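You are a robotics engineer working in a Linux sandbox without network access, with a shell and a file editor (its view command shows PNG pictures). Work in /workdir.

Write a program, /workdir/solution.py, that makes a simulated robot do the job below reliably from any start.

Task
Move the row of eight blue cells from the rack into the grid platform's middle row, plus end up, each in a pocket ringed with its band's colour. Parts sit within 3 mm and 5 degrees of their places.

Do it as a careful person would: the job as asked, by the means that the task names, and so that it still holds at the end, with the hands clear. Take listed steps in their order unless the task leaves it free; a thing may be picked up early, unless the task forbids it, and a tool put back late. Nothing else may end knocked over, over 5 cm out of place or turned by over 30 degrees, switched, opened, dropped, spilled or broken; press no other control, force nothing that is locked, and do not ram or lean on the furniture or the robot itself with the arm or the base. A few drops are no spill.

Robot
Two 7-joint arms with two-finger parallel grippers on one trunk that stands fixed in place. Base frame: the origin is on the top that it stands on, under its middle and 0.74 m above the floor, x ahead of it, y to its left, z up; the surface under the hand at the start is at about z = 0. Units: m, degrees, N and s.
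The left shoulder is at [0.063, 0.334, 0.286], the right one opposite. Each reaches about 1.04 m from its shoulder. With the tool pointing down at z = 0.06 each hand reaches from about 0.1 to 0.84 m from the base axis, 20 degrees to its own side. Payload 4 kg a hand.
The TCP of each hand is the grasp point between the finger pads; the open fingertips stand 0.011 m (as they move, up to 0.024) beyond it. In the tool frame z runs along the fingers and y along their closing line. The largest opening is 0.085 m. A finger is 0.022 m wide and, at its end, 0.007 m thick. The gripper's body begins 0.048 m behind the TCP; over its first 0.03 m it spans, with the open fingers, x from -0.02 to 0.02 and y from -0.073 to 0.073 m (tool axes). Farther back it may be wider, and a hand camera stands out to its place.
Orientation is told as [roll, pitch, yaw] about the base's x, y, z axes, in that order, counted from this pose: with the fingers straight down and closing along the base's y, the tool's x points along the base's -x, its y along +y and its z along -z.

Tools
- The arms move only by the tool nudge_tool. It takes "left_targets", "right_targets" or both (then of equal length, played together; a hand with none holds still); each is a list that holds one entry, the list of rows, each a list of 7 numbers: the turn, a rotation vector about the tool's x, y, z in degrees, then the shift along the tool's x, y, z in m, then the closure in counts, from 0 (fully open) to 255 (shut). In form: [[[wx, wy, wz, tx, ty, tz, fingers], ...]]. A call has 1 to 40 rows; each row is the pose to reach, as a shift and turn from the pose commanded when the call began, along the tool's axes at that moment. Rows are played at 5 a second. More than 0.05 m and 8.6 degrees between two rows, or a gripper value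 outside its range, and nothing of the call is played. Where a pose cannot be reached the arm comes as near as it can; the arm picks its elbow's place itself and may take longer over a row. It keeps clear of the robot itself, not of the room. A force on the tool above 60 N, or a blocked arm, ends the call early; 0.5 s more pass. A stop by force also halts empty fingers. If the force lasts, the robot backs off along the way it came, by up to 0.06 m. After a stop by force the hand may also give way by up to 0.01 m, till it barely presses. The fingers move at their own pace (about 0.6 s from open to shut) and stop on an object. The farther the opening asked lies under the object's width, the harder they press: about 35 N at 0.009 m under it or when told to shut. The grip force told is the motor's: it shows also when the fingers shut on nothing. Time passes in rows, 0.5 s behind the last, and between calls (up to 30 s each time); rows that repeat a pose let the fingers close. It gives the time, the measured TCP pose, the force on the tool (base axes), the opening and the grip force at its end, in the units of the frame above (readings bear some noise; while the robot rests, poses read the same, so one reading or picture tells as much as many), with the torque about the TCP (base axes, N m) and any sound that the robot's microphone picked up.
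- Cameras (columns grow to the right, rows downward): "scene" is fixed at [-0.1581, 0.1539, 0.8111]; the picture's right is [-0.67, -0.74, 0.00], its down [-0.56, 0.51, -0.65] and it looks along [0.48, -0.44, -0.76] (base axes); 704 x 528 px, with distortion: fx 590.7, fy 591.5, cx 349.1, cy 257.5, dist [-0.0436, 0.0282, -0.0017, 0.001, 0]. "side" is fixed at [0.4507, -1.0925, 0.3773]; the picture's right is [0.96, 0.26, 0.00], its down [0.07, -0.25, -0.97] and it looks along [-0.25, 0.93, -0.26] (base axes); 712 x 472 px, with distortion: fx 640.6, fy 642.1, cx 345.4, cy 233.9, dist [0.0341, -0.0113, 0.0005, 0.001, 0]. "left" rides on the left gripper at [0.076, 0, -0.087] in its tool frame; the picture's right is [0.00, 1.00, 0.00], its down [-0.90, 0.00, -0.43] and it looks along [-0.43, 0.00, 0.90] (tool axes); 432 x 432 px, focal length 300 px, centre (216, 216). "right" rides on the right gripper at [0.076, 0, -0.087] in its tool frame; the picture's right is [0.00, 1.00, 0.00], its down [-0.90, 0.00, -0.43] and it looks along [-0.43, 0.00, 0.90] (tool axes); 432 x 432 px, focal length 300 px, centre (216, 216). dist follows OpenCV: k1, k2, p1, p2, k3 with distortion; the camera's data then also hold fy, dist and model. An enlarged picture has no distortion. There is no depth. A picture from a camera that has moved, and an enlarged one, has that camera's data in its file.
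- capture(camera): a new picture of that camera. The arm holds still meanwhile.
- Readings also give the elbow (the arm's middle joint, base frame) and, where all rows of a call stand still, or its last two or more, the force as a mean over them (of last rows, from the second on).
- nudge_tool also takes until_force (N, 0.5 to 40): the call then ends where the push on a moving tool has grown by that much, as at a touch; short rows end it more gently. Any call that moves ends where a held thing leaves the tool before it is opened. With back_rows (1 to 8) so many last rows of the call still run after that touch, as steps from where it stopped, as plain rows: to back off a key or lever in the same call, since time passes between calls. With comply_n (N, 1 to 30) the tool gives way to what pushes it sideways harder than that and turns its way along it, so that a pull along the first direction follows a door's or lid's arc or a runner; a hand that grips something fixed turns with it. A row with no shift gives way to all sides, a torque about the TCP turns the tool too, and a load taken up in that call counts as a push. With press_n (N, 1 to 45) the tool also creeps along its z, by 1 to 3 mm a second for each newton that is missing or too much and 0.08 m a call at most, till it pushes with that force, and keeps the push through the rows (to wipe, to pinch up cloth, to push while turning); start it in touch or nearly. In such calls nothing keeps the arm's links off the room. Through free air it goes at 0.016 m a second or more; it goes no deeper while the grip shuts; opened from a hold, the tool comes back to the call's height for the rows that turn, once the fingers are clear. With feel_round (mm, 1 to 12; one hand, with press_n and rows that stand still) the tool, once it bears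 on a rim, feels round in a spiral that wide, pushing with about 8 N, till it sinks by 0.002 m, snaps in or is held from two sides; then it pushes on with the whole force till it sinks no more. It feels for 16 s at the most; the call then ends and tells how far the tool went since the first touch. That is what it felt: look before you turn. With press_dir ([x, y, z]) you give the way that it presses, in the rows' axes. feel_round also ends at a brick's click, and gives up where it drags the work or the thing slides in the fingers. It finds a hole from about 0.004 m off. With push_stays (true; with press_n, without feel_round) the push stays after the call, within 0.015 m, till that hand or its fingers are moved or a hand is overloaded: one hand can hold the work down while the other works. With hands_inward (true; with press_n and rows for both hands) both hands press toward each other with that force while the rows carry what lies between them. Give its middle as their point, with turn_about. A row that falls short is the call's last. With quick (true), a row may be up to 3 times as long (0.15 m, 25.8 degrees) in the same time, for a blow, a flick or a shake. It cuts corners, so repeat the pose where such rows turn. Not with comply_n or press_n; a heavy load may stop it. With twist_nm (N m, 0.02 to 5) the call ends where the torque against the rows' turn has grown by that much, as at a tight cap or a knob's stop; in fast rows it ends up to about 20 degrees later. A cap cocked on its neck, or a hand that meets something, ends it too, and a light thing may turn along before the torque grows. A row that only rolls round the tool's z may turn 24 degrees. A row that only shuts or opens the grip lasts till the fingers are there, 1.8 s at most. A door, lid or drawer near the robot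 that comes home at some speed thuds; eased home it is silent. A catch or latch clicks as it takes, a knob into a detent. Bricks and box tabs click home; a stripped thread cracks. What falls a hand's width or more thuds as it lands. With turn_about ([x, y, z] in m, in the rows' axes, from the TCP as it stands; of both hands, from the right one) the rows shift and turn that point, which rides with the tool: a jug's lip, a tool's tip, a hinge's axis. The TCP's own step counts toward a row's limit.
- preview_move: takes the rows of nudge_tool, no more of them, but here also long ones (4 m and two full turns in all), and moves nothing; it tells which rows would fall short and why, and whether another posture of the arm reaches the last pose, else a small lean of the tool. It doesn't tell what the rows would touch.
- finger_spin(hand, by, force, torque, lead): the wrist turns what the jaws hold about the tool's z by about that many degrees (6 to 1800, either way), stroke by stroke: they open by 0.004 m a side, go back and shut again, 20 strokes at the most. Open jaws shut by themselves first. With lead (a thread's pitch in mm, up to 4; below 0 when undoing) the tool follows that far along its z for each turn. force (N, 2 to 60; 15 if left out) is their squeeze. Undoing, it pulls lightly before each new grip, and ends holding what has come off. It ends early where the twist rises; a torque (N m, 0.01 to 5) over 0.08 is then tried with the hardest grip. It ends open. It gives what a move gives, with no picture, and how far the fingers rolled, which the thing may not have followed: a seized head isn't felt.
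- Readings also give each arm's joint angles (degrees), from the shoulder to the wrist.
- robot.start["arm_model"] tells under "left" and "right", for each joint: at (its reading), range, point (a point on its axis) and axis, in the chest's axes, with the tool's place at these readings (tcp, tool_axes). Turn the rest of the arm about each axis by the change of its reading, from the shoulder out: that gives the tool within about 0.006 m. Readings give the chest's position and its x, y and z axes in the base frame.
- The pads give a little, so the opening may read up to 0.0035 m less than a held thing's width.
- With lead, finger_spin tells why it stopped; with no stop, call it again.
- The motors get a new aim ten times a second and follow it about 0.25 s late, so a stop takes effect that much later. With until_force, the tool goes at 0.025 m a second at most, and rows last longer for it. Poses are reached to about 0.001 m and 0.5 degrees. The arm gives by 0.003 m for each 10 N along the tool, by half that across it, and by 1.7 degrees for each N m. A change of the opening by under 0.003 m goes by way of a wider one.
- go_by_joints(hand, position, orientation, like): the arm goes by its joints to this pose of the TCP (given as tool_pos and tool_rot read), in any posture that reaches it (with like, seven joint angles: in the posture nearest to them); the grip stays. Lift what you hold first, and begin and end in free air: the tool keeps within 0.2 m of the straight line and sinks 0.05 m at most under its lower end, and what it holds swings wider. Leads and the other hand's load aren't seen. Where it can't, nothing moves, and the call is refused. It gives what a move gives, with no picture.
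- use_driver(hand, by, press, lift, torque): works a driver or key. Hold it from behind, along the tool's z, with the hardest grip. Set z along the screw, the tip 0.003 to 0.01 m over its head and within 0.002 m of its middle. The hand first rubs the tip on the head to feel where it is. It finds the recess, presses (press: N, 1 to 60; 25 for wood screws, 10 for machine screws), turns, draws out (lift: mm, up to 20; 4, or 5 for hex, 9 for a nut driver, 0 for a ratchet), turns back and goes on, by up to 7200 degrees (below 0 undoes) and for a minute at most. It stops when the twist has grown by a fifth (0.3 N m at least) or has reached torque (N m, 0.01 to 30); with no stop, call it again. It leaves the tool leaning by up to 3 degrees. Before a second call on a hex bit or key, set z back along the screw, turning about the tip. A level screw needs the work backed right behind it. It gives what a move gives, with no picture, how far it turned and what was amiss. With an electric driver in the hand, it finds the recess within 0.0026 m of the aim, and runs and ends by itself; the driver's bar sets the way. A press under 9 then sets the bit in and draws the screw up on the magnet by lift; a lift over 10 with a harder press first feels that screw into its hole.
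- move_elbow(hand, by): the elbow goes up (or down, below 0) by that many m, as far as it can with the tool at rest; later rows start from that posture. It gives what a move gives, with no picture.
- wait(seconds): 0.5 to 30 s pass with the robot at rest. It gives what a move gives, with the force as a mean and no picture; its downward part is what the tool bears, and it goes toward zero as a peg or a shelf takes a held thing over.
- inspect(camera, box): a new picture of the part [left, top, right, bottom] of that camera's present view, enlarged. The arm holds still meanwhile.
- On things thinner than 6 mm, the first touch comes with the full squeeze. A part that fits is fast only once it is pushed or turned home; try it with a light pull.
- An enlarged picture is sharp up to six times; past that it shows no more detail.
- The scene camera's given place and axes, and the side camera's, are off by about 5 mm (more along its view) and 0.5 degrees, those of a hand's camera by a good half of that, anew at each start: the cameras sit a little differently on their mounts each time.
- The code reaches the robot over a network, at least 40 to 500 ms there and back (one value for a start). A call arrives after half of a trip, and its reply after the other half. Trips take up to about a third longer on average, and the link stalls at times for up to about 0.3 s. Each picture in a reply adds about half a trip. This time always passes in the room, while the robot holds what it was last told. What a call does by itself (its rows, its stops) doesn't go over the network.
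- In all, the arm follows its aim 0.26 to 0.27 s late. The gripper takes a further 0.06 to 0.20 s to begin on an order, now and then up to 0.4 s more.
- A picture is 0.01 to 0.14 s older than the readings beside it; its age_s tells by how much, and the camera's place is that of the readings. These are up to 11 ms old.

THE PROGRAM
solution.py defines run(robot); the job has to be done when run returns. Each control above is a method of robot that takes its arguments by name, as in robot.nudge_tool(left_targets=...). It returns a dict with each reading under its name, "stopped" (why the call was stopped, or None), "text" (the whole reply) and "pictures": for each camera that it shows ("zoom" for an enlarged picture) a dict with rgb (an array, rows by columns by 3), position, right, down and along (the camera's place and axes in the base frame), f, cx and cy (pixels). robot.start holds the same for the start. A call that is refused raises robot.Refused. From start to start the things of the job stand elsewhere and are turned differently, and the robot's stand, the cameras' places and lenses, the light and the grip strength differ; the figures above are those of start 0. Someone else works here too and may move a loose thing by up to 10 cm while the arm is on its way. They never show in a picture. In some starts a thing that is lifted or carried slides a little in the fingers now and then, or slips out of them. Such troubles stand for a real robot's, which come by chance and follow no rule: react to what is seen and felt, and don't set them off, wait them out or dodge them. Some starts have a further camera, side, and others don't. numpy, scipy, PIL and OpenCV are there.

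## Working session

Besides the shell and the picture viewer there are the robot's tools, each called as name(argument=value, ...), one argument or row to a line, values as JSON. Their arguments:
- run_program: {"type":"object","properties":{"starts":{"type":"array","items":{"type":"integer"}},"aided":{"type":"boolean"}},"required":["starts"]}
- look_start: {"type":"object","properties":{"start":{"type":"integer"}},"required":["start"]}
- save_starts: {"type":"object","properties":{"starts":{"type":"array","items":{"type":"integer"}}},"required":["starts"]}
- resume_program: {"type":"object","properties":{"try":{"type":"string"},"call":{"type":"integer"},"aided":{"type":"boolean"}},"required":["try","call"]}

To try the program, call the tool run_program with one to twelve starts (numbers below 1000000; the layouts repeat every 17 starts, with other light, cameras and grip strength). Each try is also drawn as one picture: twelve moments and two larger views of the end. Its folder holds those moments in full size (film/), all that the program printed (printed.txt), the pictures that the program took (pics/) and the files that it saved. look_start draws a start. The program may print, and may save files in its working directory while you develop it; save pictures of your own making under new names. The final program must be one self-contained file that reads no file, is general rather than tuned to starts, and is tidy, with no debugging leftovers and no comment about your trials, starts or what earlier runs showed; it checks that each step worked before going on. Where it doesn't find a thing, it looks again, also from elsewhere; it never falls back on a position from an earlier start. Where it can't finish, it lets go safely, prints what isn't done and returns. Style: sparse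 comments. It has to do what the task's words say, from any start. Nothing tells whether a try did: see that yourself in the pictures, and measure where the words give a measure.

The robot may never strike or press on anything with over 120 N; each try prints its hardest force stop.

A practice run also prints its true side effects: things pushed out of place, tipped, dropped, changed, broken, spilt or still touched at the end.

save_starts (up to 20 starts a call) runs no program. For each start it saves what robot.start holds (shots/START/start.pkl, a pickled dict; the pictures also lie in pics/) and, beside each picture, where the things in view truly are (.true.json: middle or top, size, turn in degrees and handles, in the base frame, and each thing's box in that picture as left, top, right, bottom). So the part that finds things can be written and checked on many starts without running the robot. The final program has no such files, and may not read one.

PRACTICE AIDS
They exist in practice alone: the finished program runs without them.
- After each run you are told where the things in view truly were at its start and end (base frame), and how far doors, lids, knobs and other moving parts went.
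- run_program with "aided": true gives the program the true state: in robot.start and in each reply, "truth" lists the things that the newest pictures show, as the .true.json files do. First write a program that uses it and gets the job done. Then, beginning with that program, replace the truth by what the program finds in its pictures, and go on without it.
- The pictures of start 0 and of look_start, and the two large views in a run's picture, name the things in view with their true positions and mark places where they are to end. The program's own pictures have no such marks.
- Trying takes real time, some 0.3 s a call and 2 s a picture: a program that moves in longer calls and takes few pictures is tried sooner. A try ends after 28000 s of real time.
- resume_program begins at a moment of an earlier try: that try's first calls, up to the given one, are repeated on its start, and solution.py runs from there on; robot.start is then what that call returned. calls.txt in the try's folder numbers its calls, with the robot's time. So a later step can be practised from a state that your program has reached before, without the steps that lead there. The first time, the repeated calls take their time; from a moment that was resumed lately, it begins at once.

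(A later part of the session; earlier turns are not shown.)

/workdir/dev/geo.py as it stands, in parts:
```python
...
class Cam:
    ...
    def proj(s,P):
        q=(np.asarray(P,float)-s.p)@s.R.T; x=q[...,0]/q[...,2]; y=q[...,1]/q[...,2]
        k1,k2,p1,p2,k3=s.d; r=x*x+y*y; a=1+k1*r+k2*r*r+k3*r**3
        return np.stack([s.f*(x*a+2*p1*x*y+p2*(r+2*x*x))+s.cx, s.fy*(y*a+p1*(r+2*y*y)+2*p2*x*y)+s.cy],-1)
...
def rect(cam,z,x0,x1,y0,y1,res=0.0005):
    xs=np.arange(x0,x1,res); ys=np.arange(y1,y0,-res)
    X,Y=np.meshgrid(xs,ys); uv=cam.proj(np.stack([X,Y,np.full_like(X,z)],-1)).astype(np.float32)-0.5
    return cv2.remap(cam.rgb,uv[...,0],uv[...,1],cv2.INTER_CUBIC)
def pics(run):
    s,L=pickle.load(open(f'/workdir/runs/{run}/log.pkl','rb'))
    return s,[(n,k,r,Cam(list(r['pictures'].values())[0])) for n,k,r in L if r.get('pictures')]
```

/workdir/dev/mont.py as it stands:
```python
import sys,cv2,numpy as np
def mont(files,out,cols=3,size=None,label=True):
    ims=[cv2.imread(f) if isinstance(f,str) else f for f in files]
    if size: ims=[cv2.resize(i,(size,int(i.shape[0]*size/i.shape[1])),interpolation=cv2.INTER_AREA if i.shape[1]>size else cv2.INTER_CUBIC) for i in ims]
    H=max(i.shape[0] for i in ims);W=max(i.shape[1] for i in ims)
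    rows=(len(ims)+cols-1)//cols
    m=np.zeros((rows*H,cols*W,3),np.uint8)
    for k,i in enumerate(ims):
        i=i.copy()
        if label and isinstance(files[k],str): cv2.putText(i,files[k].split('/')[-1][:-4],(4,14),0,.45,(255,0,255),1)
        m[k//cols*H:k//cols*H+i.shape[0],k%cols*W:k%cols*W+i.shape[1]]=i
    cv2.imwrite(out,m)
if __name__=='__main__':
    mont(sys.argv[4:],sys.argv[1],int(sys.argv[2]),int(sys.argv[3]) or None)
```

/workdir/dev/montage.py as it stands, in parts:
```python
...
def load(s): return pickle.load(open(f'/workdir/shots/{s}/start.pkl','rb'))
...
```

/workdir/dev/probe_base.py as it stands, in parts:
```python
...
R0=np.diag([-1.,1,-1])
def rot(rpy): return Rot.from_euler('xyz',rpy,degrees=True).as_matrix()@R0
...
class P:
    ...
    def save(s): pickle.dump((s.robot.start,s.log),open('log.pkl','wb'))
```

View /workdir/view/a.png

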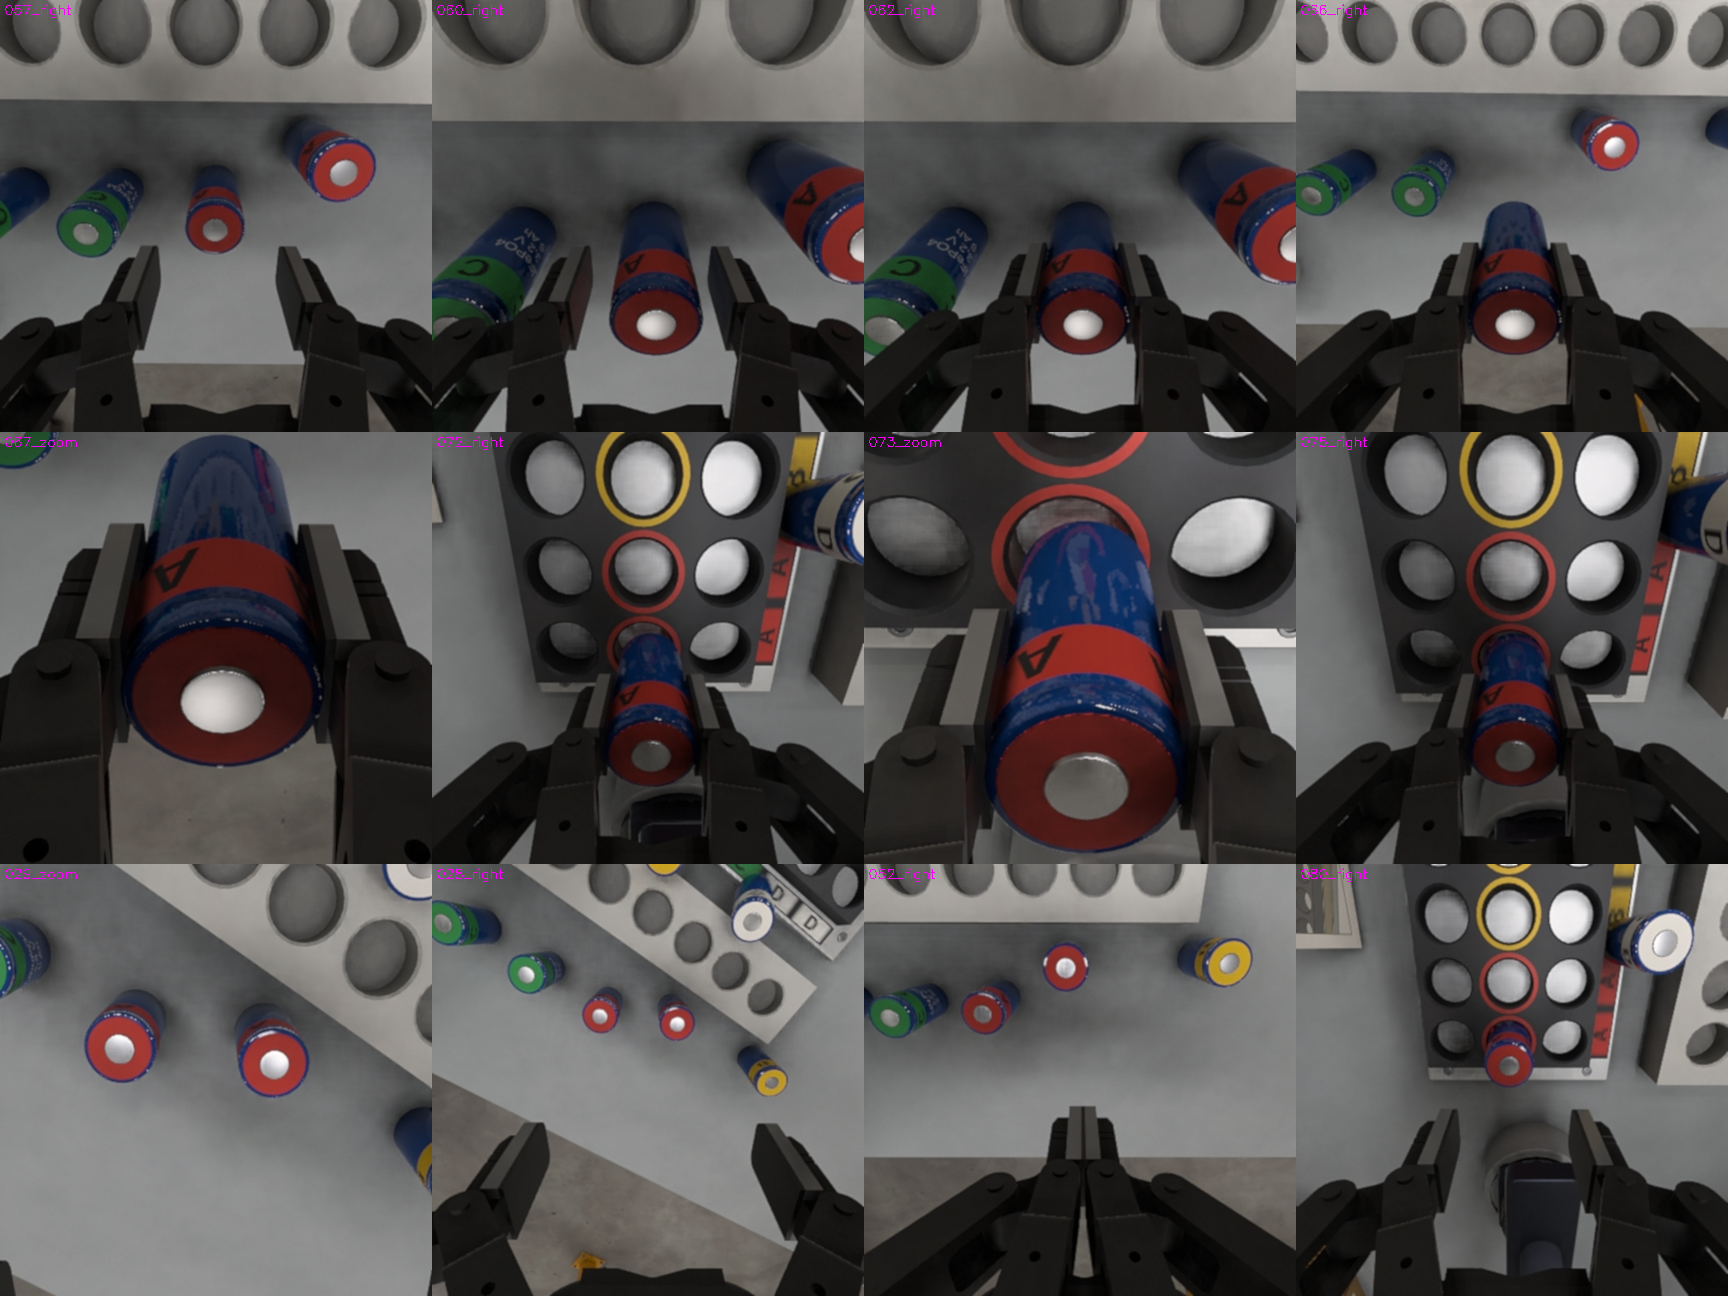

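```bash
cd /workdir/dev; cat > m2.py <<'E'
from geo import *
from scipy.ndimage import map_coordinates,gaussian_filter1d
V=[]
for run in('003_start2','004_start2'):
    s,P=pics(run)
    V+=[(c,r) for n,k,r,c in P if k.get('camera')=='right']
V=[c for c,r in V]
V=V[:8]+V[-9:]+V[22:24]
for c in V: c.p0=c.p.copy(); c.R0=c.R.copy(); c.val=c.rgb.max(2).astype(float)
ang=np.linspace(0,2*np.pi,36,endpoint=False)
def setcal(x):
    for c in V:
        c.p=c.p0+c.R0.T@x[:3]; c.R=Rot.from_rotvec(x[3:6]).as_matrix()@c.R0
def pts(x,i,a,dr=0):
    px,py,yaw,z,pitch,rad=x[6:12]
    u=(i-3.5)*pitch
    return np.stack([px+u*np.cos(yaw)+(rad+dr)*np.cos(a),py+u*np.sin(yaw)+(rad+dr)*np.sin(a),z+0*a],-1)
x=np.r_[np.zeros(6),0.3,0.023,0,0.0322,0.044,0.0212]
I,A=[v.ravel() for v in np.meshgrid(np.arange(8),ang)]
for it,reach in enumerate((0.005,0.003,0.0015,0.001)):
    setcal(x); obs=[]
    for c in V:
        d=np.linspace(-reach,reach,41)
        uv=np.stack([c.proj(pts(x,I,A,k)) for k in d],1)-0.5
        ok=(uv.min((1,2))>1)&(uv.max((1,2))<430)&(np.abs(np.sin(A))>0.35)
        pr=map_coordinates(c.val,[uv[...,1],uv[...,0]],order=1)
        g=-np.gradient(gaussian_filter1d(pr,2,axis=1),axis=1)/(d[1]-d[0])*0.001
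        k=g.argmax(1); ok&=(k>0)&(k<40)&(g.max(1)>25)
        n=np.arange(len(k)); m=uv[n,k]+0.5
        tang=c.proj(pts(x,I,A+.01))-c.proj(pts(x,I,A-.01)); nn=np.stack([tang[:,1],-tang[:,0]],1); nn/=np.linalg.norm(nn,axis=1)[:,None]
        obs.append((I[ok],A[ok],m[ok],nn[ok]))
    def res(x,each=False):
        setcal(x)
        r=[((c.proj(pts(x,i,a))-m)*nn).sum(1)*300/c.f for c,(i,a,m,nn) in zip(V,obs)]
        return r if each else np.concatenate(r+[[(x[9]-0.0322)*1e5],x[:3]*100])
    x=least_squares(res,x,loss='cauchy',f_scale=.4,x_scale=1e-3).x
    print(np.round(x[:3]*1e3,2),np.round(np.degrees(x[3:6]),3),np.round(x[6:],5))
for r in res(x,True): print(len(r),np.round(np.median(np.abs(r)),2) if len(r) else '',end='; ')
setcal(x)
ims=[rect(V[3],0.0322,0.22,0.38,-0.06,0.10,0.0002),rect(V[5],0.0322,0.22,0.38,-0.06,0.10,0.0002)]
c=V[13]
im=rect(c,0.0322,0.12,0.2,-0.016,0.064,0.0001)
for r in (0.016,0.017,0.018,0.019,0.021): cv2.ellipse(im,(int((x[6]-3.5*x[10]-0.12)/1e-4),int((0.064-x[7])/1e-4)),(int(r/1e-4),)*2,0,-10,10,(0,255,0),1)
cv2.imwrite('/workdir/view/a.png',np.hstack([i[:800,:800] for i in (ims[0],im)])[...,::-1])
np.save('cal2.npy',x)
E
python3 m2.py
cat > k1.py <<'E'
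from geo import *
np.set_printoptions(precision=4,suppress=True,linewidth=160)
s,L=pickle.load(open('/workdir/runs/004_start2/log.pkl','rb'))
for h in('left','right'):
    m=s['arm_model'][h]; pt=np.array(m['point']); ax=np.array(m['axis']); at=np.radians(m['at'])
    def fk(q):
        R=np.eye(3); t=np.zeros(3); P=[];A=[]
        for i in range(7):
            P.append(R@pt[i]+t); A.append(R@ax[i])
            Ri=Rot.from_rotvec(ax[i]/np.linalg.norm(ax[i])*(q[i]-at[i])).as_matrix()
            t=t+R@(pt[i]-Ri@pt[i]); R=R@Ri
        return R@np.array(m['tcp'])+t,R@np.array(m['tool_axes']).T,np.array(P),np.array(A)
    p,R,P,A=fk(np.zeros(7)); print(h,p,R,np.c_[P,A],sep='\n')
for n,k,r in L[:34]:
    if 'right_tool_pos' in r:
        p,R,P,A=fk(np.radians(r['right_joint angles'])); print(p+s['chest position']-r['right_tool_pos'],end=' ')
E
python3 k1.py
```

```text
[-1.43  1.24 -1.83] [ 0.069 -0.039  0.262] [0.2986  0.02538 0.00114 0.0322  0.04408 0.02137]
[-1.45  1.39 -1.89] [ 0.045 -0.046  0.276] [0.29858 0.02541 0.00139 0.0322  0.04409 0.02144]
[-1.45  1.36 -1.91] [ 0.053 -0.045  0.279] [0.29858 0.02542 0.00135 0.0322  0.04409 0.02143]
[-1.45  1.36 -1.91] [ 0.053 -0.046  0.277] [0.29858 0.02542 0.00133 0.0322  0.04409 0.02143]
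161 0.2; 82 0.09; 180 0.19; 104 0.1; 150 0.25; 57 0.06; 93 0.15; 0 ; 0 ; 0 ; 0 ; 0 ; 64 0.16; 28 0.26; 62 0.28; 63 0.2; 69 0.16; 208 0.15; 110 0.11; left
[0.06   0.3287 1.0447]
[[-1.      0.     -0.0001]
 [-0.     -1.      0.0001]
 [-0.0001  0.0001  1.    ]]
[[ 0.06    0.33   -0.1283  0.      0.     -1.    ]
 [ 0.06    0.3353  0.      0.      1.      0.    ]
 [ 0.06    0.3418  0.2104 -0.      0.      1.    ]
 [ 0.06    0.3354  0.4208 -0.      1.     -0.    ]
 [ 0.06    0.329   0.6293  0.0001  0.0001  1.    ]
 [ 0.06    0.3289  0.7352  0.0001  1.     -0.    ]
 [ 0.06    0.3287  0.9027 -0.0001  0.0001  1.    ]]
right
[ 0.0599 -0.3286  1.0447]
[[-1.     -0.     -0.0001]
 [ 0.     -1.     -0.    ]
 [-0.0001 -0.      1.    ]]
[[ 0.06   -0.33   -0.1283  0.      0.      1.    ]
 [ 0.06   -0.3353  0.      0.      1.      0.    ]
 [ 0.06   -0.3417  0.2104  0.0001 -0.0001 -1.    ]
 [ 0.06   -0.3353  0.4208  0.      1.     -0.    ]
 [ 0.06   -0.329   0.6293  0.0001  0.     -1.    ]
 [ 0.0599 -0.3288  0.7352 -0.      1.      0.    ]
 [ 0.06   -0.3286  0.9027  0.0001  0.     -1.    ]]
[-0.0002  0.     -0.0001] [-0.0002  0.0001 -0.    ] [-0.0003 -0.0002 -0.    ] [ 0.0001  0.0003 -0.0001] [-0.0002  0.0004  0.    ] [-0.0001  0.0009 -0.0003] [-0.0004  0.0003  0.0001] [-0.0003  0.0002 -0.0001] [-0.0002  0.0004  0.0003] [0.0002 0.0005 0.0003] [0.0003 0.0006 0.0004] [0.0001 0.0005 0.0003] [-0.0001  0.      0.0003] [-0.0006  0.0006 -0.0002] [ 0.0004 -0.      0.0001] 
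```

View /workdir/view/a.png

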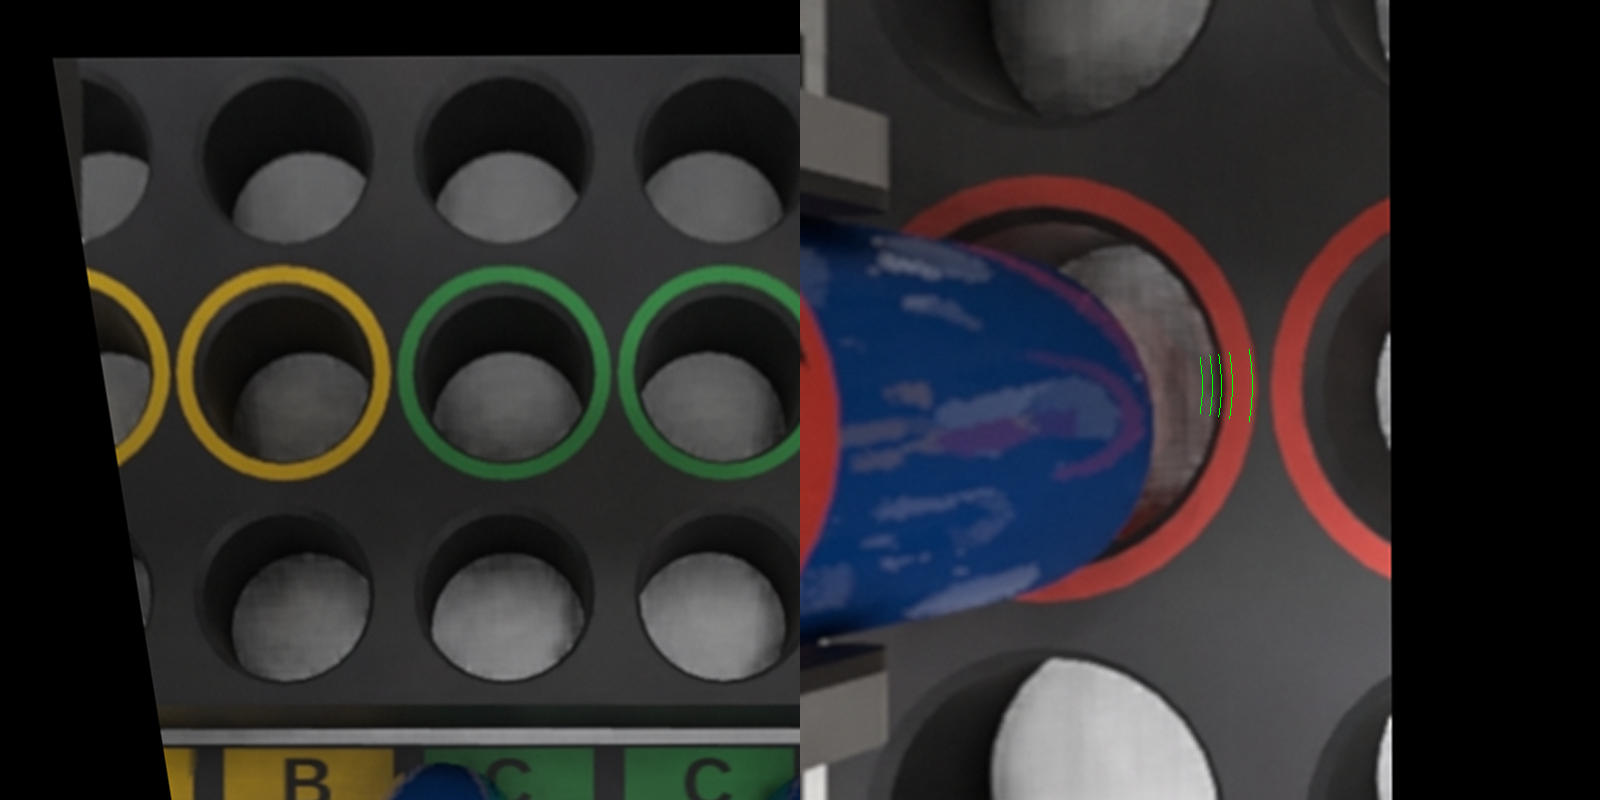

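```bash
cd /workdir/dev; cat > m3.py <<'E'
from geo import *
from mont import mont
def load(s): return pickle.load(open(f'/workdir/shots/{s}/start.pkl','rb'))
def box(lo,hi):
    c=np.array([[x,y,z] for x in(lo[0],hi[0]) for y in(lo[1],hi[1]) for z in(lo[2],hi[2])])
    return [c[[i,j]] for i in range(8) for j in range(i) if bin(i^j).count('1')==1]
def circ(c,r,z):
    a=np.linspace(0,2*np.pi,33); return np.c_[c[0]+r*np.cos(a),c[1]+r*np.sin(a),z+0*a]
def crop(c,centre,half,lines,size=440):
    u=c.proj(centre); h=half*c.f/np.linalg.norm(np.array(centre)-c.p); k=size/2/h
    M=np.array([[k,0,size/2-k*(u[0]-.5)],[0,k,size/2-k*(u[1]-.5)]])
    im=cv2.warpAffine(c.rgb,M,(size,size),flags=cv2.INTER_CUBIC)
    im=(255*(im/255.)**.7).astype(np.uint8)
    for l in lines: cv2.polylines(im,[np.int32((c.proj(l)-u)*k+size/2)],False,(255,0,0),1)
    return im[...,::-1].copy()
if __name__=='__main__':
    L=[circ((0,0),.046,0),circ((0,0),.046,.04),np.array([[0,0,0],[0,0,.5]])]+box((-.11,-.035,.075),(.05,.035,.1))+[circ((-.04,0),.02,z) for z in(.15,.25,.35)]
    ims=[]
    for s,cam in [(2,'scene'),(2,'side'),(3,'scene'),(5,'scene'),(7,'scene'),(14,'scene'),(15,'scene'),(1,'side'),(13,'side'),(6,'side'),(4,'side'),(0,'side')]:
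        ims.append(crop(Cam(load(s)['pictures'][cam]),[0,0,.15],.2,L))
    mont(ims,'/workdir/view/a.png',4)
E
python3 m3.py
```

```text
(no output)
```

View /workdir/view/a.png

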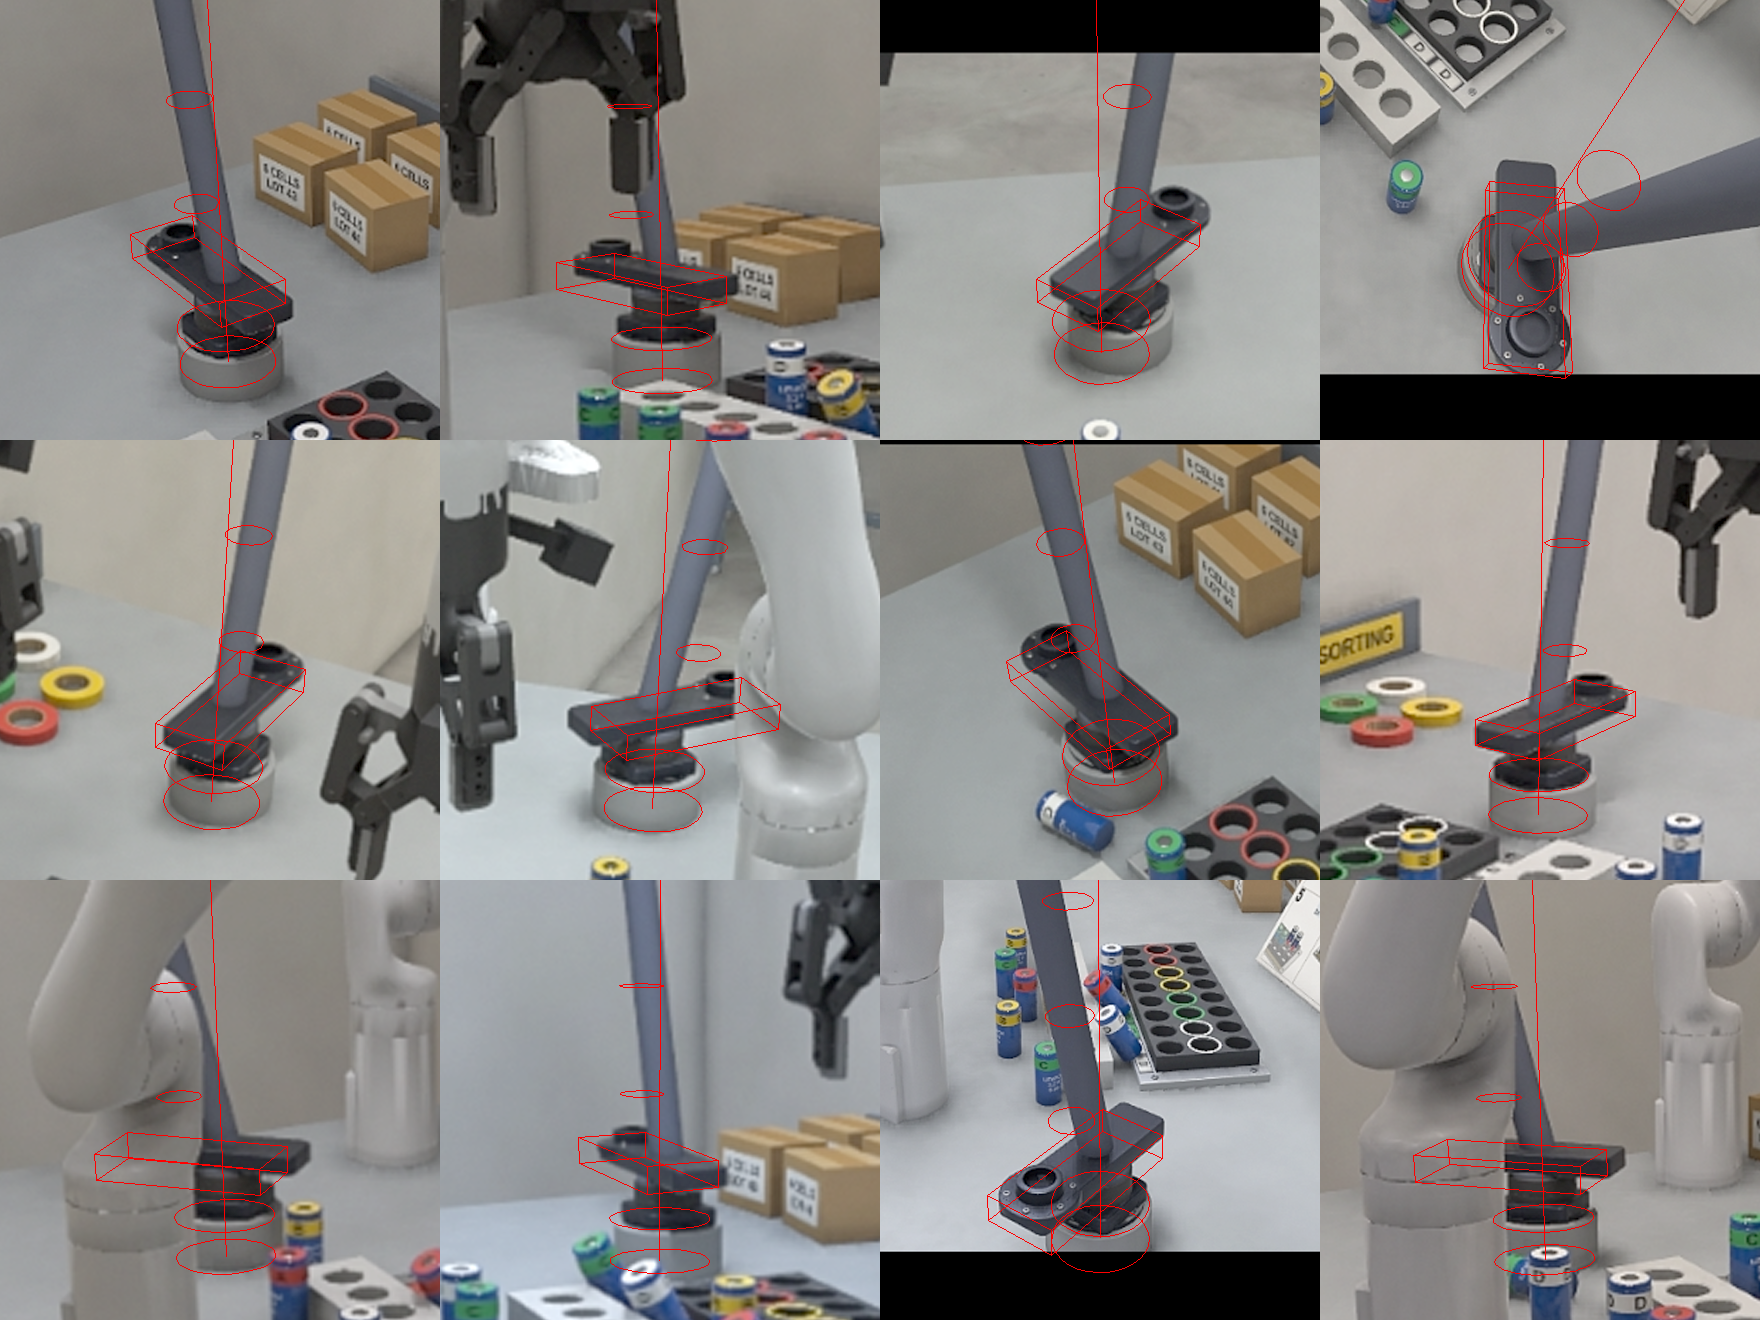

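```bash
cd /workdir/dev; cat > m4.py <<'E'
from m3 import *
from probe_base import rot
def hand(w):
    tip=0.011+np.sqrt(.0575**2-(.037-.0427+w/2)**2)-.044
    B=[]
    for s in(1,-1):
        for (x,y0,y1,z0,z1) in[(.011,w/2,w/2+.008,tip-.012,tip),(.011,w/2,w/2+.014,tip-.036,tip-.012),(.014,w/2,w/2+.033,tip-.058,tip-.036),(.02,0,.073,-.09,-.048)]:
            B.append(((-x,min(s*y0,s*y1),z0),(x,max(s*y0,s*y1),z1)))
    B+=[((-.04,-.043,-.142),(.04,.043,-.075)),((.06,-.016,-.118),(.105,.016,-.078)),((0.03,-.047,-.175),(.085,.047,-.14)),((-.065,-.022,-.135),(-.035,.022,-.085)),((-.046,-.046,-.35),(.046,.046,-.142))]
    return B
ims=[]
def add(c,r,h):
    p=np.array(r[h+'_tool_pos']);R=rot(r[h+'_tool_rot'])
    L=[l@R.T+p for b in hand(r[h+'_gripper_width']) for l in box(*b)]
    ims.append(crop(c,p+R@[0,0,-.11],.17,L,580))
s,P=pics('004_start2')
for n,k,r,c in P:
    if k['camera']=='side': add(c,r['state'],'right')
for s,cam,h in[(14,'scene','left'),(13,'scene','right'),(0,'side','right')]:
    d=load(s); add(Cam(d['pictures'][cam]),d,h)
mont(ims,'/workdir/view/a.png',3)
E
python3 m4.py
```

```text
(no output)
```

View /workdir/view/a.png

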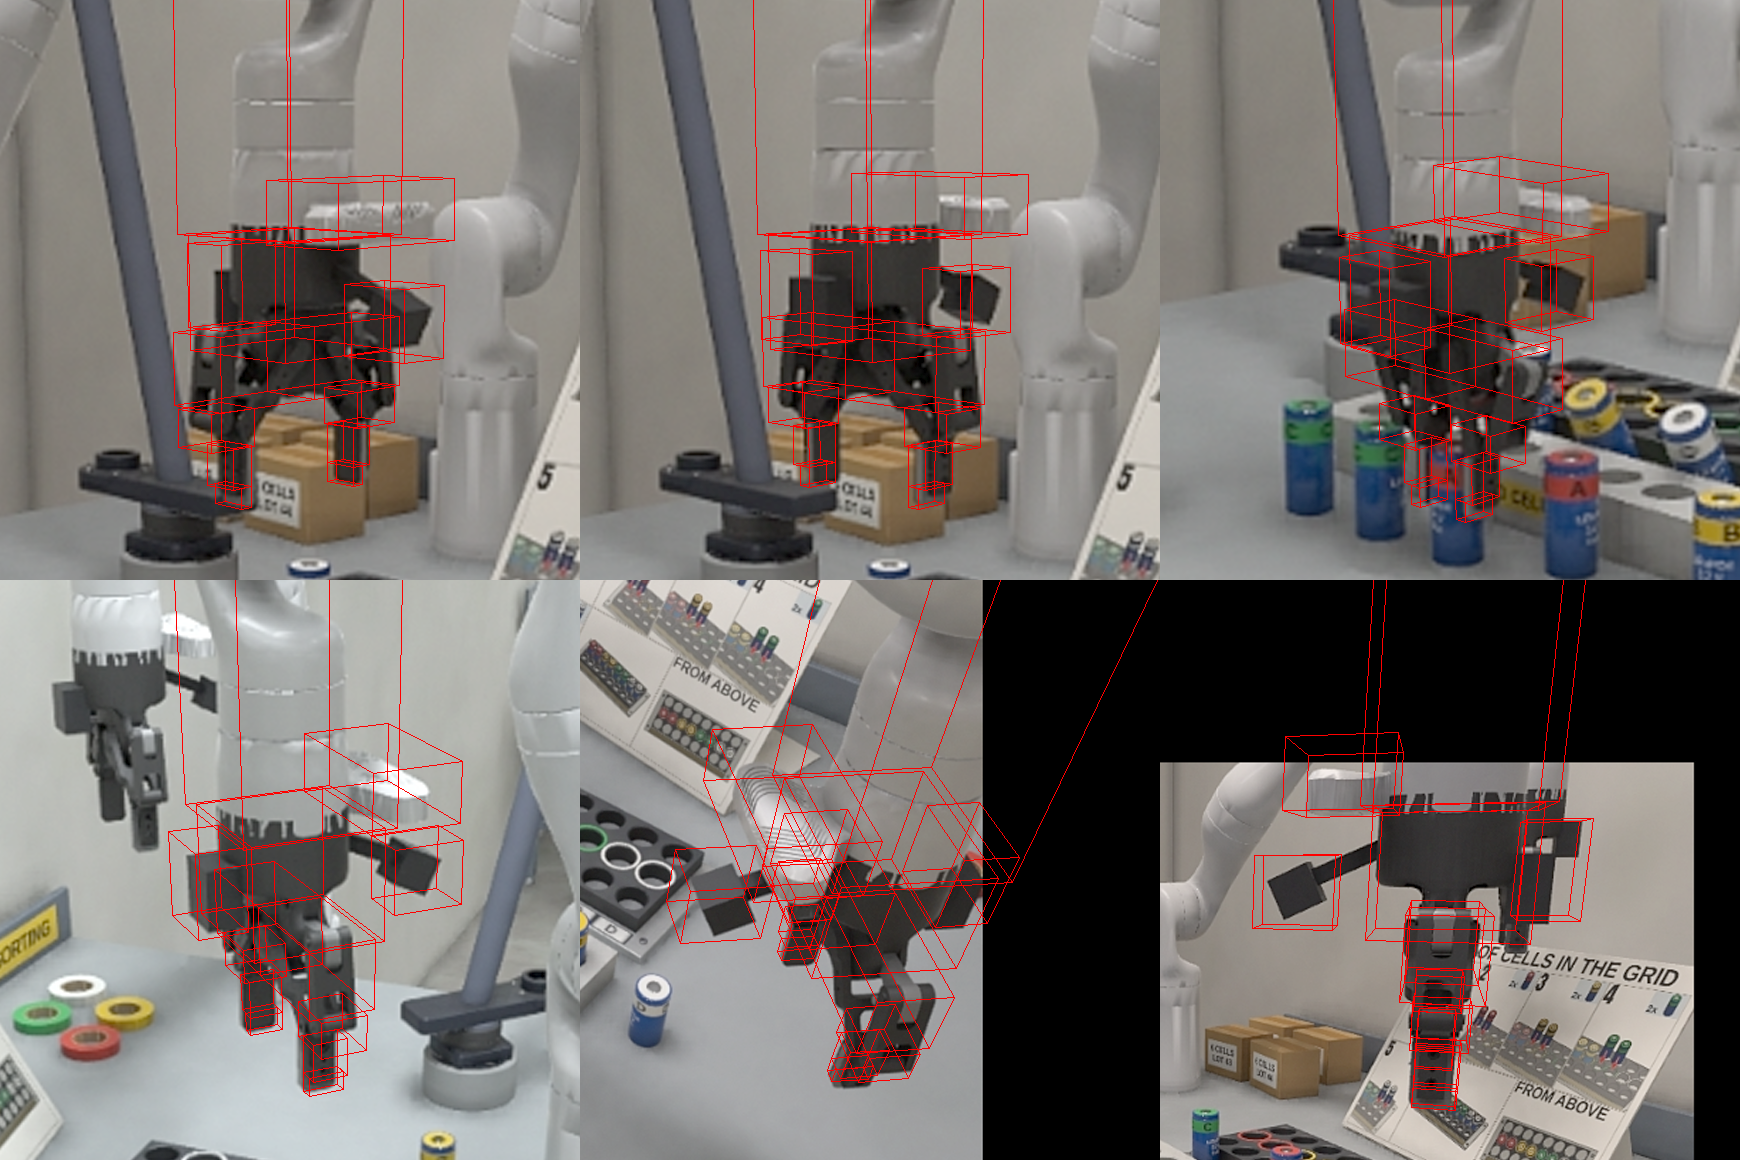

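```bash
cd /workdir/dev; cat > m5.py <<'E'
from m3 import *
import glob
def truth(s):
    seen={}
    for f in glob.glob(f'/workdir/shots/{s}/pics/*.true.json'):
        for t in json.load(open(f))['things']: seen[(t['name'],tuple(t['centre']))]=t
    return list(seen.values())
def frame(s):
    r=[t for t in truth(s) if t['name']=='cell rack'][0]; a=np.radians(r['yaw']); u=np.array([np.cos(a),np.sin(a),0]); v=np.array([-u[1],u[0],0])
    return np.r_[r['centre'][:2],0]+0.155*v,u,v
if __name__=='__main__':
    ims=[]
    for s,cam in[(2,'scene'),(6,'scene'),(12,'scene'),(14,'scene'),(0,'scene'),(4,'scene')]:
        c=Cam(load(s)['pictures'][cam]); o,u,v=frame(s); res=.003
        U,V=np.meshgrid(np.arange(-.9,.9,res),np.arange(.7,-.7,-res))
        Pw=o+U[...,None]*u+V[...,None]*v
        uv=c.proj(Pw).astype(np.float32); uv[((Pw-c.p)@c.R[2]<.1)|(np.abs(((Pw-c.p)@c.R[0])/((Pw-c.p)@c.R[2]))>.7)]=-9
        im=cv2.remap(c.rgb,uv[...,0],uv[...,1],cv2.INTER_LINEAR)
        for k in np.arange(-.8,.9,.1):
            for j in np.arange(-.6,.7,.1): cv2.circle(im,(int((k+.9)/res),int((.7-j)/res)),2 if abs(k)>.01 and abs(j)>.01 else 3,(255,0,0),-1)
        ims.append(im[...,::-1].copy())
    mont(ims,'/workdir/view/a.png',3)
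    for s in range(17):
        o,u,v=frame(s); d=load(s)
        lf=[t for t in truth(s) if t['name']=='leaflet'][0]
        f=lambda p:np.round([(np.array(p)-o)@u,(np.array(p)-o)@v],3)
        print(s,'post',f([0,0,0]),'L',f([.06,.33,0]),'R',f([.06,-.33,0]),'leaf',f(lf['centre']),'handL',f(d['left_tool_pos']),'handR',f(d['right_tool_pos']),d['left_joint angles'],d['right_joint angles'])
E
python3 m5.py
```

```text
0 post [-0.35  -0.176] L [-0.541  0.1  ] R [-0.074 -0.366] leaf [0.006 0.257] handL [0.069 0.171] handR [ 0.373 -0.246] [38.6, 45.4, 0.9, 41.5, -0.7, 93.1, 142.0] [-9.2, 24.7, 31.2, 87.3, -13.2, 71.6, -137.7]
1 post [ 0.3   -0.024] L [ 0.24  -0.354] R [0.24  0.306] leaf [-0.115  0.276] handL [-0.135 -0.476] handR [-0.076 -0.014] [35.8, 22.4, 79.4, 86.4, -22.0, 89.3, -137.0] [44.6, 19.6, -0.8, 80.7, 0.2, 79.8, 134.6]
2 post [-0.3   -0.024] L [-0.24   0.306] R [-0.24  -0.354] leaf [0.126 0.206] handL [ 0.16  -0.038] handR [ 0.217 -0.534] [21.3, 36.4, -44.2, 54.7, 24.6, 97.0, 123.8] [6.1, 30.2, 47.3, 77.0, -21.9, 82.0, -139.8]
3 post [ 0.4   -0.125] L [ 0.124 -0.316] R [0.59  0.151] leaf [-0.035  0.253] handL [-0.348 -0.208] handR [0.11  0.116] [-15.3, 26.8, 26.9, 81.8, -12.2, 74.3, -137.0] [49.5, 23.7, 0.8, 73.6, -0.3, 82.7, 131.3]
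4 post [ 0.45  -0.175] L [ 0.174 -0.366] R [0.641 0.101] leaf [0.03  0.298] handL [-0.298 -0.214] handR [0.183 0.09 ] [-5.2, 30.6, 36.5, 81.3, -18.3, 74.1, -137.1] [47.1, 20.5, 1.4, 78.6, -0.5, 80.9, 134.3]
5 post [ 0.35  -0.176] L [ 0.074 -0.366] R [0.541 0.1  ] leaf [0.081 0.305] handL [-0.277 -0.191] handR [0.052 0.054] [10.1, 12.1, 36.5, 89.1, -7.3, 81.1, -153.2] [51.5, 25.3, 2.0, 73.5, -0.8, 81.2, 130.5]
6 post [-0.35   0.026] L [-0.29   0.356] R [-0.29  -0.304] leaf [0.095 0.243] handL [ 0.185 -0.069] handR [ 0.097 -0.479] [42.9, 50.1, 4.2, 36.6, -3.3, 93.4, 139.6] [7.2, 19.2, 44.3, 88.5, -13.6, 77.8, -141.6]
7 post [0.4   0.026] L [ 0.34  -0.304] R [0.34  0.356] leaf [-0.064  0.251] handL [-0.016 -0.324] handR [0.024 0.036] [118.2, -44.9, 72.6, 99.5, 42.7, 95.2, 132.6] [45.7, 19.2, 0.8, 79.6, -0.3, 81.2, 135.1]
8 post [-0.35   0.026] L [-0.29   0.356] R [-0.29  -0.304] leaf [0.087 0.224] handL [ 0.19  -0.038] handR [ 0.034 -0.359] [35.5, 49.1, -15.8, 28.8, 12.2, 102.9, 136.7] [107.5, -43.6, 69.9, 105.0, 40.4, 92.4, 137.7]
9 post [-0.3   -0.025] L [-0.24   0.305] R [-0.24  -0.355] leaf [0.118 0.322] handL [ 0.243 -0.023] handR [ 0.13 -0.47] [27.5, 40.9, -16.3, 49.3, 10.6, 90.9, 140.2] [33.7, 16.9, 68.9, 89.0, -15.8, 84.9, -144.2]
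10 post [0.4   0.026] L [ 0.34  -0.304] R [0.34  0.356] leaf [-0.027  0.27 ] handL [-0.01  -0.397] handR [-0.059  0.059] [14.9, 7.8, 35.0, 95.8, -4.6, 77.8, -159.3] [28.9, 28.5, -12.3, 78.8, 6.1, 73.3, 138.5]
11 post [ 0.3   -0.025] L [ 0.24  -0.355] R [0.24  0.305] leaf [-0.093  0.316] handL [-0.147 -0.464] handR [-0.074 -0.066] [29.5, 18.1, 63.4, 85.1, -16.1, 86.7, -146.3] [52.0, 25.6, 3.8, 79.6, -1.7, 74.9, 131.9]
12 post [0.35  0.026] L [ 0.29  -0.304] R [0.29  0.356] leaf [-0.068  0.265] handL [-0.094 -0.457] handR [-0.024 -0.013] [14.9, 17.1, 50.9, 84.5, -13.3, 84.7, -144.0] [49.1, 24.2, -0.6, 72.2, 0.2, 83.6, 130.4]
13 post [-0.35  -0.176] L [-0.541  0.1  ] R [-0.074 -0.366] leaf [-0.042  0.301] handL [-0.068  0.074] handR [ 0.413 -0.272] [48.4, 22.3, 0.6, 70.8, -0.2, 86.9, 132.1] [-16.0, 28.0, 29.9, 76.4, -13.7, 79.1, -134.5]
14 post [ 0.45  -0.175] L [ 0.174 -0.366] R [0.641 0.101] leaf [0.004 0.257] handL [-0.206 -0.233] handR [0.154 0.058] [11.8, 15.1, 50.6, 84.7, -11.7, 85.7, -141.3] [53.8, 24.4, 6.7, 66.3, -2.9, 89.5, 132.3]
15 post [-0.3   -0.025] L [-0.24   0.305] R [-0.24  -0.355] leaf [0.127 0.203] handL [0.29  0.058] handR [ 0.15  -0.462] [11.9, 43.5, -31.1, 54.4, 20.9, 86.7, 143.2] [32.0, 20.6, 67.3, 89.7, -19.2, 82.3, -143.4]
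16 post [0.35  0.025] L [ 0.29  -0.305] R [0.29  0.355] leaf [-0.053  0.257] handL [-0.134 -0.588] handR [-0.024 -0.02 ] [-17.4, 30.7, 28.0, 76.7, -14.3, 76.1, -134.6] [50.7, 25.5, 1.2, 76.9, -0.5, 77.6, 130.5]
```

View /workdir/view/a.png

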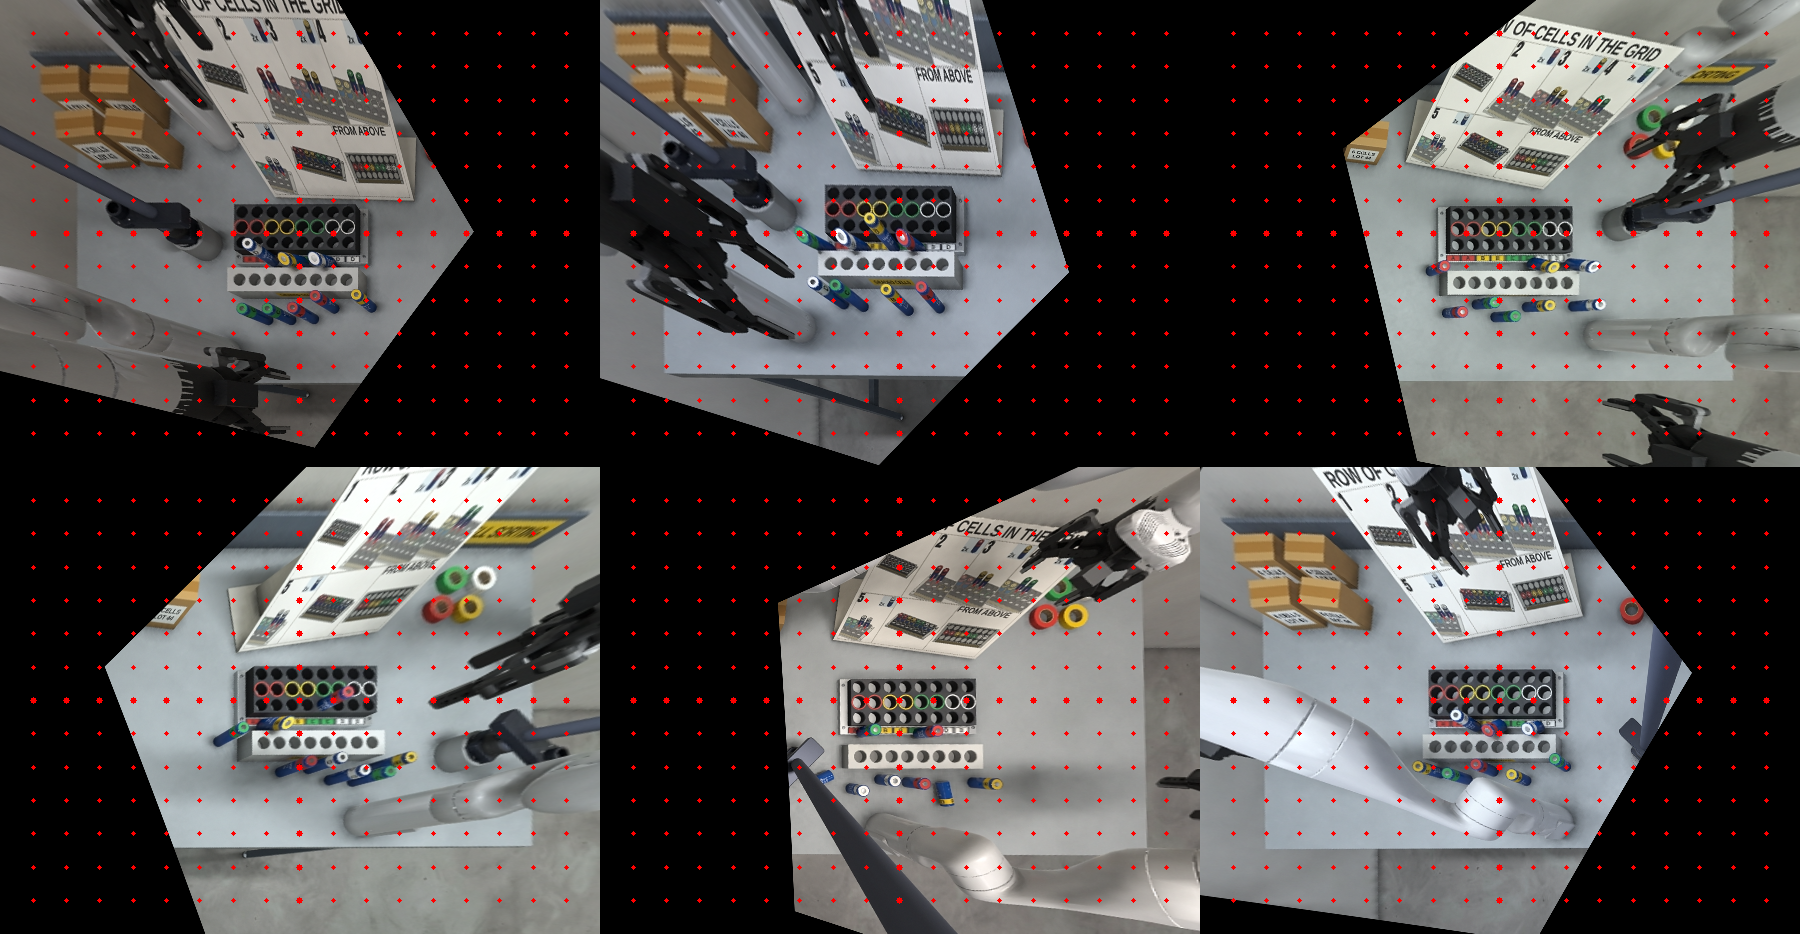

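```bash
cd /workdir/dev; cat > k2.py <<'E'
from geo import *
from probe_base import rot
np.set_printoptions(precision=1,suppress=True,linewidth=160)
s,L=pickle.load(open('/workdir/runs/004_start2/log.pkl','rb'))
def mk(h):
    m=s['arm_model'][h]; pt=np.array(m['point']); ax=np.array(m['axis']); at=np.radians(m['at'])
    def fk(q):
        R=np.eye(3); t=np.zeros(3); P=[];A=[]
        for i in range(7):
            P.append(R@pt[i]+t); A.append(R@ax[i])
            Ri=Rot.from_rotvec(ax[i]/np.linalg.norm(ax[i])*(q[i]-at[i])).as_matrix()
            t=t+R@(pt[i]-Ri@pt[i]); R=R@Ri
        return R@np.array(m['tcp'])+t,R@np.array(m['tool_axes']).T,np.array(P),np.array(A)
    return fk
prev=s
for n,k,r in L:
    if n=='nudge_tool':
        h='left' if 'left_targets' in k else 'right'; fk=mk(h)
        q0=np.radians(prev[h+'_joint angles']); q=q0.copy(); p0,R0,_,_=fk(q)
        if np.abs(np.array(r[h+'_joint angles'])-prev[h+'_joint angles']).max()>3 and not any('reach' in a for a in r):
            for row in k[h+'_targets'][0]:
                pg=p0+R0@row[3:6]; Rg=R0@Rot.from_rotvec(row[:3],degrees=True).as_matrix()
                for it in range(3):
                    p,R,P,A=fk(q); J=np.r_[np.cross(A,p-P).T,A.T]
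                    q=q+np.linalg.pinv(J)@np.r_[pg-p,Rot.from_matrix(Rg@R.T).as_rotvec()]
            print(h,len(k[h+'_targets'][0]),'from',np.degrees(q0),'\n   sim',np.degrees(q),'\n   got',np.array(r[h+'_joint angles']))
    if 'left_tool_pos' in r: prev=r
E
python3 k2.py
```

```text
left 3 from [ 21.3  36.4 -44.2  54.7  24.6  97.  123.8] 
   sim [ 24.4  38.5 -42.9  37.4  26.8 110.5 129.6] 
   got [ 24.3  38.5 -42.6  37.2  26.7 110.4 129.8]
left 8 from [ 33.9  34.7 -11.3  38.1   6.8 107.8 138.8] 
   sim [  4.5  22.5  -9.3  57.9   3.8 100.  167.5] 
   got [  4.9  22.1  -8.5  58.4   3.3  99.9 167.8]
right 9 from [  -8.6   26.3   21.2   76.4   -9.4   79.  -150.4] 
   sim [  30.6    9.3   20.5  107.9   -3.6   63.3 -233.7] 
   got [  69.3   53.5  113.   108.9  -48.1   96.  -175.3]
right 21 from [  67.    71.1  131.   112.2  -53.6  117.1 -175.7] 
   sim [102.8  63.7 105.1 100.  -61.1  98.8 -81.9] 
   got [104.2  54.4  94.7 100.2 -54.3  87.7 -88.3]
right 12 from [104.2  54.4  94.7 100.2 -54.3  87.7 -88.3] 
   sim [ 67.8  25.6  75.2 114.8 -28.4  61.4  20.3] 
   got [ 67.9  25.1  74.5 115.  -28.   61.   19.8]
right 13 from [ 67.9  25.1  74.5 115.  -28.   61.   19.8] 
   sim [ 52.5  16.5  49.4 114.4 -15.1  55.8  94.5] 
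   got [ 52.9  16.5  50.2 114.3 -15.3  55.7  94.7]
right 4 from [ 52.9  16.5  50.2 114.4 -15.4  55.7  94.7] 
   sim [ 57.1  18.7  45.2 131.9 -22.5  36.9  94.9] 
   got [ 57.2  19.1  45.7 131.7 -22.8  37.   95.8]
right 5 from [ 57.7  18.9  45.9 131.9 -22.8  37.   94.9] 
   sim [ 45.5  28.8  32.4 135.9 -39.   24.3 110. ] 
   got [ 44.6  28.5  31.1 136.1 -37.9  23.6 108.6]
right 4 from [ 44.6  28.5  31.1 136.1 -37.9  23.6 108.6] 
   sim [ 65.8  11.4  52.6 127.3 -12.5  46.4  84.8] 
   got [ 64.3  10.8  50.8 127.7 -11.7  46.1  84.5]
right 13 from [ 64.3  10.8  50.8 127.7 -11.7  46.1  84.5] 
   sim [119.   24.3  58.  115.4 -25.7  54.  -47.8] 
   got [125.6  30.8  71.6 115.  -34.7  59.5 -37.6]
right 3 from [125.6  30.8  71.6 115.  -34.7  59.5 -37.6] 
   sim [118.9  37.3  62.4 120.9 -45.   49.5 -29.2] 
   got [119.2  37.5  62.8 121.1 -45.1  49.6 -29.1]
right 4 from [117.1  38.8  60.3 121.4 -47.2  48.1 -27.5] 
   sim [126.   30.5  71.4 115.6 -34.2  58.8 -38.1] 
   got [126.5  30.5  71.4 115.6 -34.   58.7 -38.5]
```

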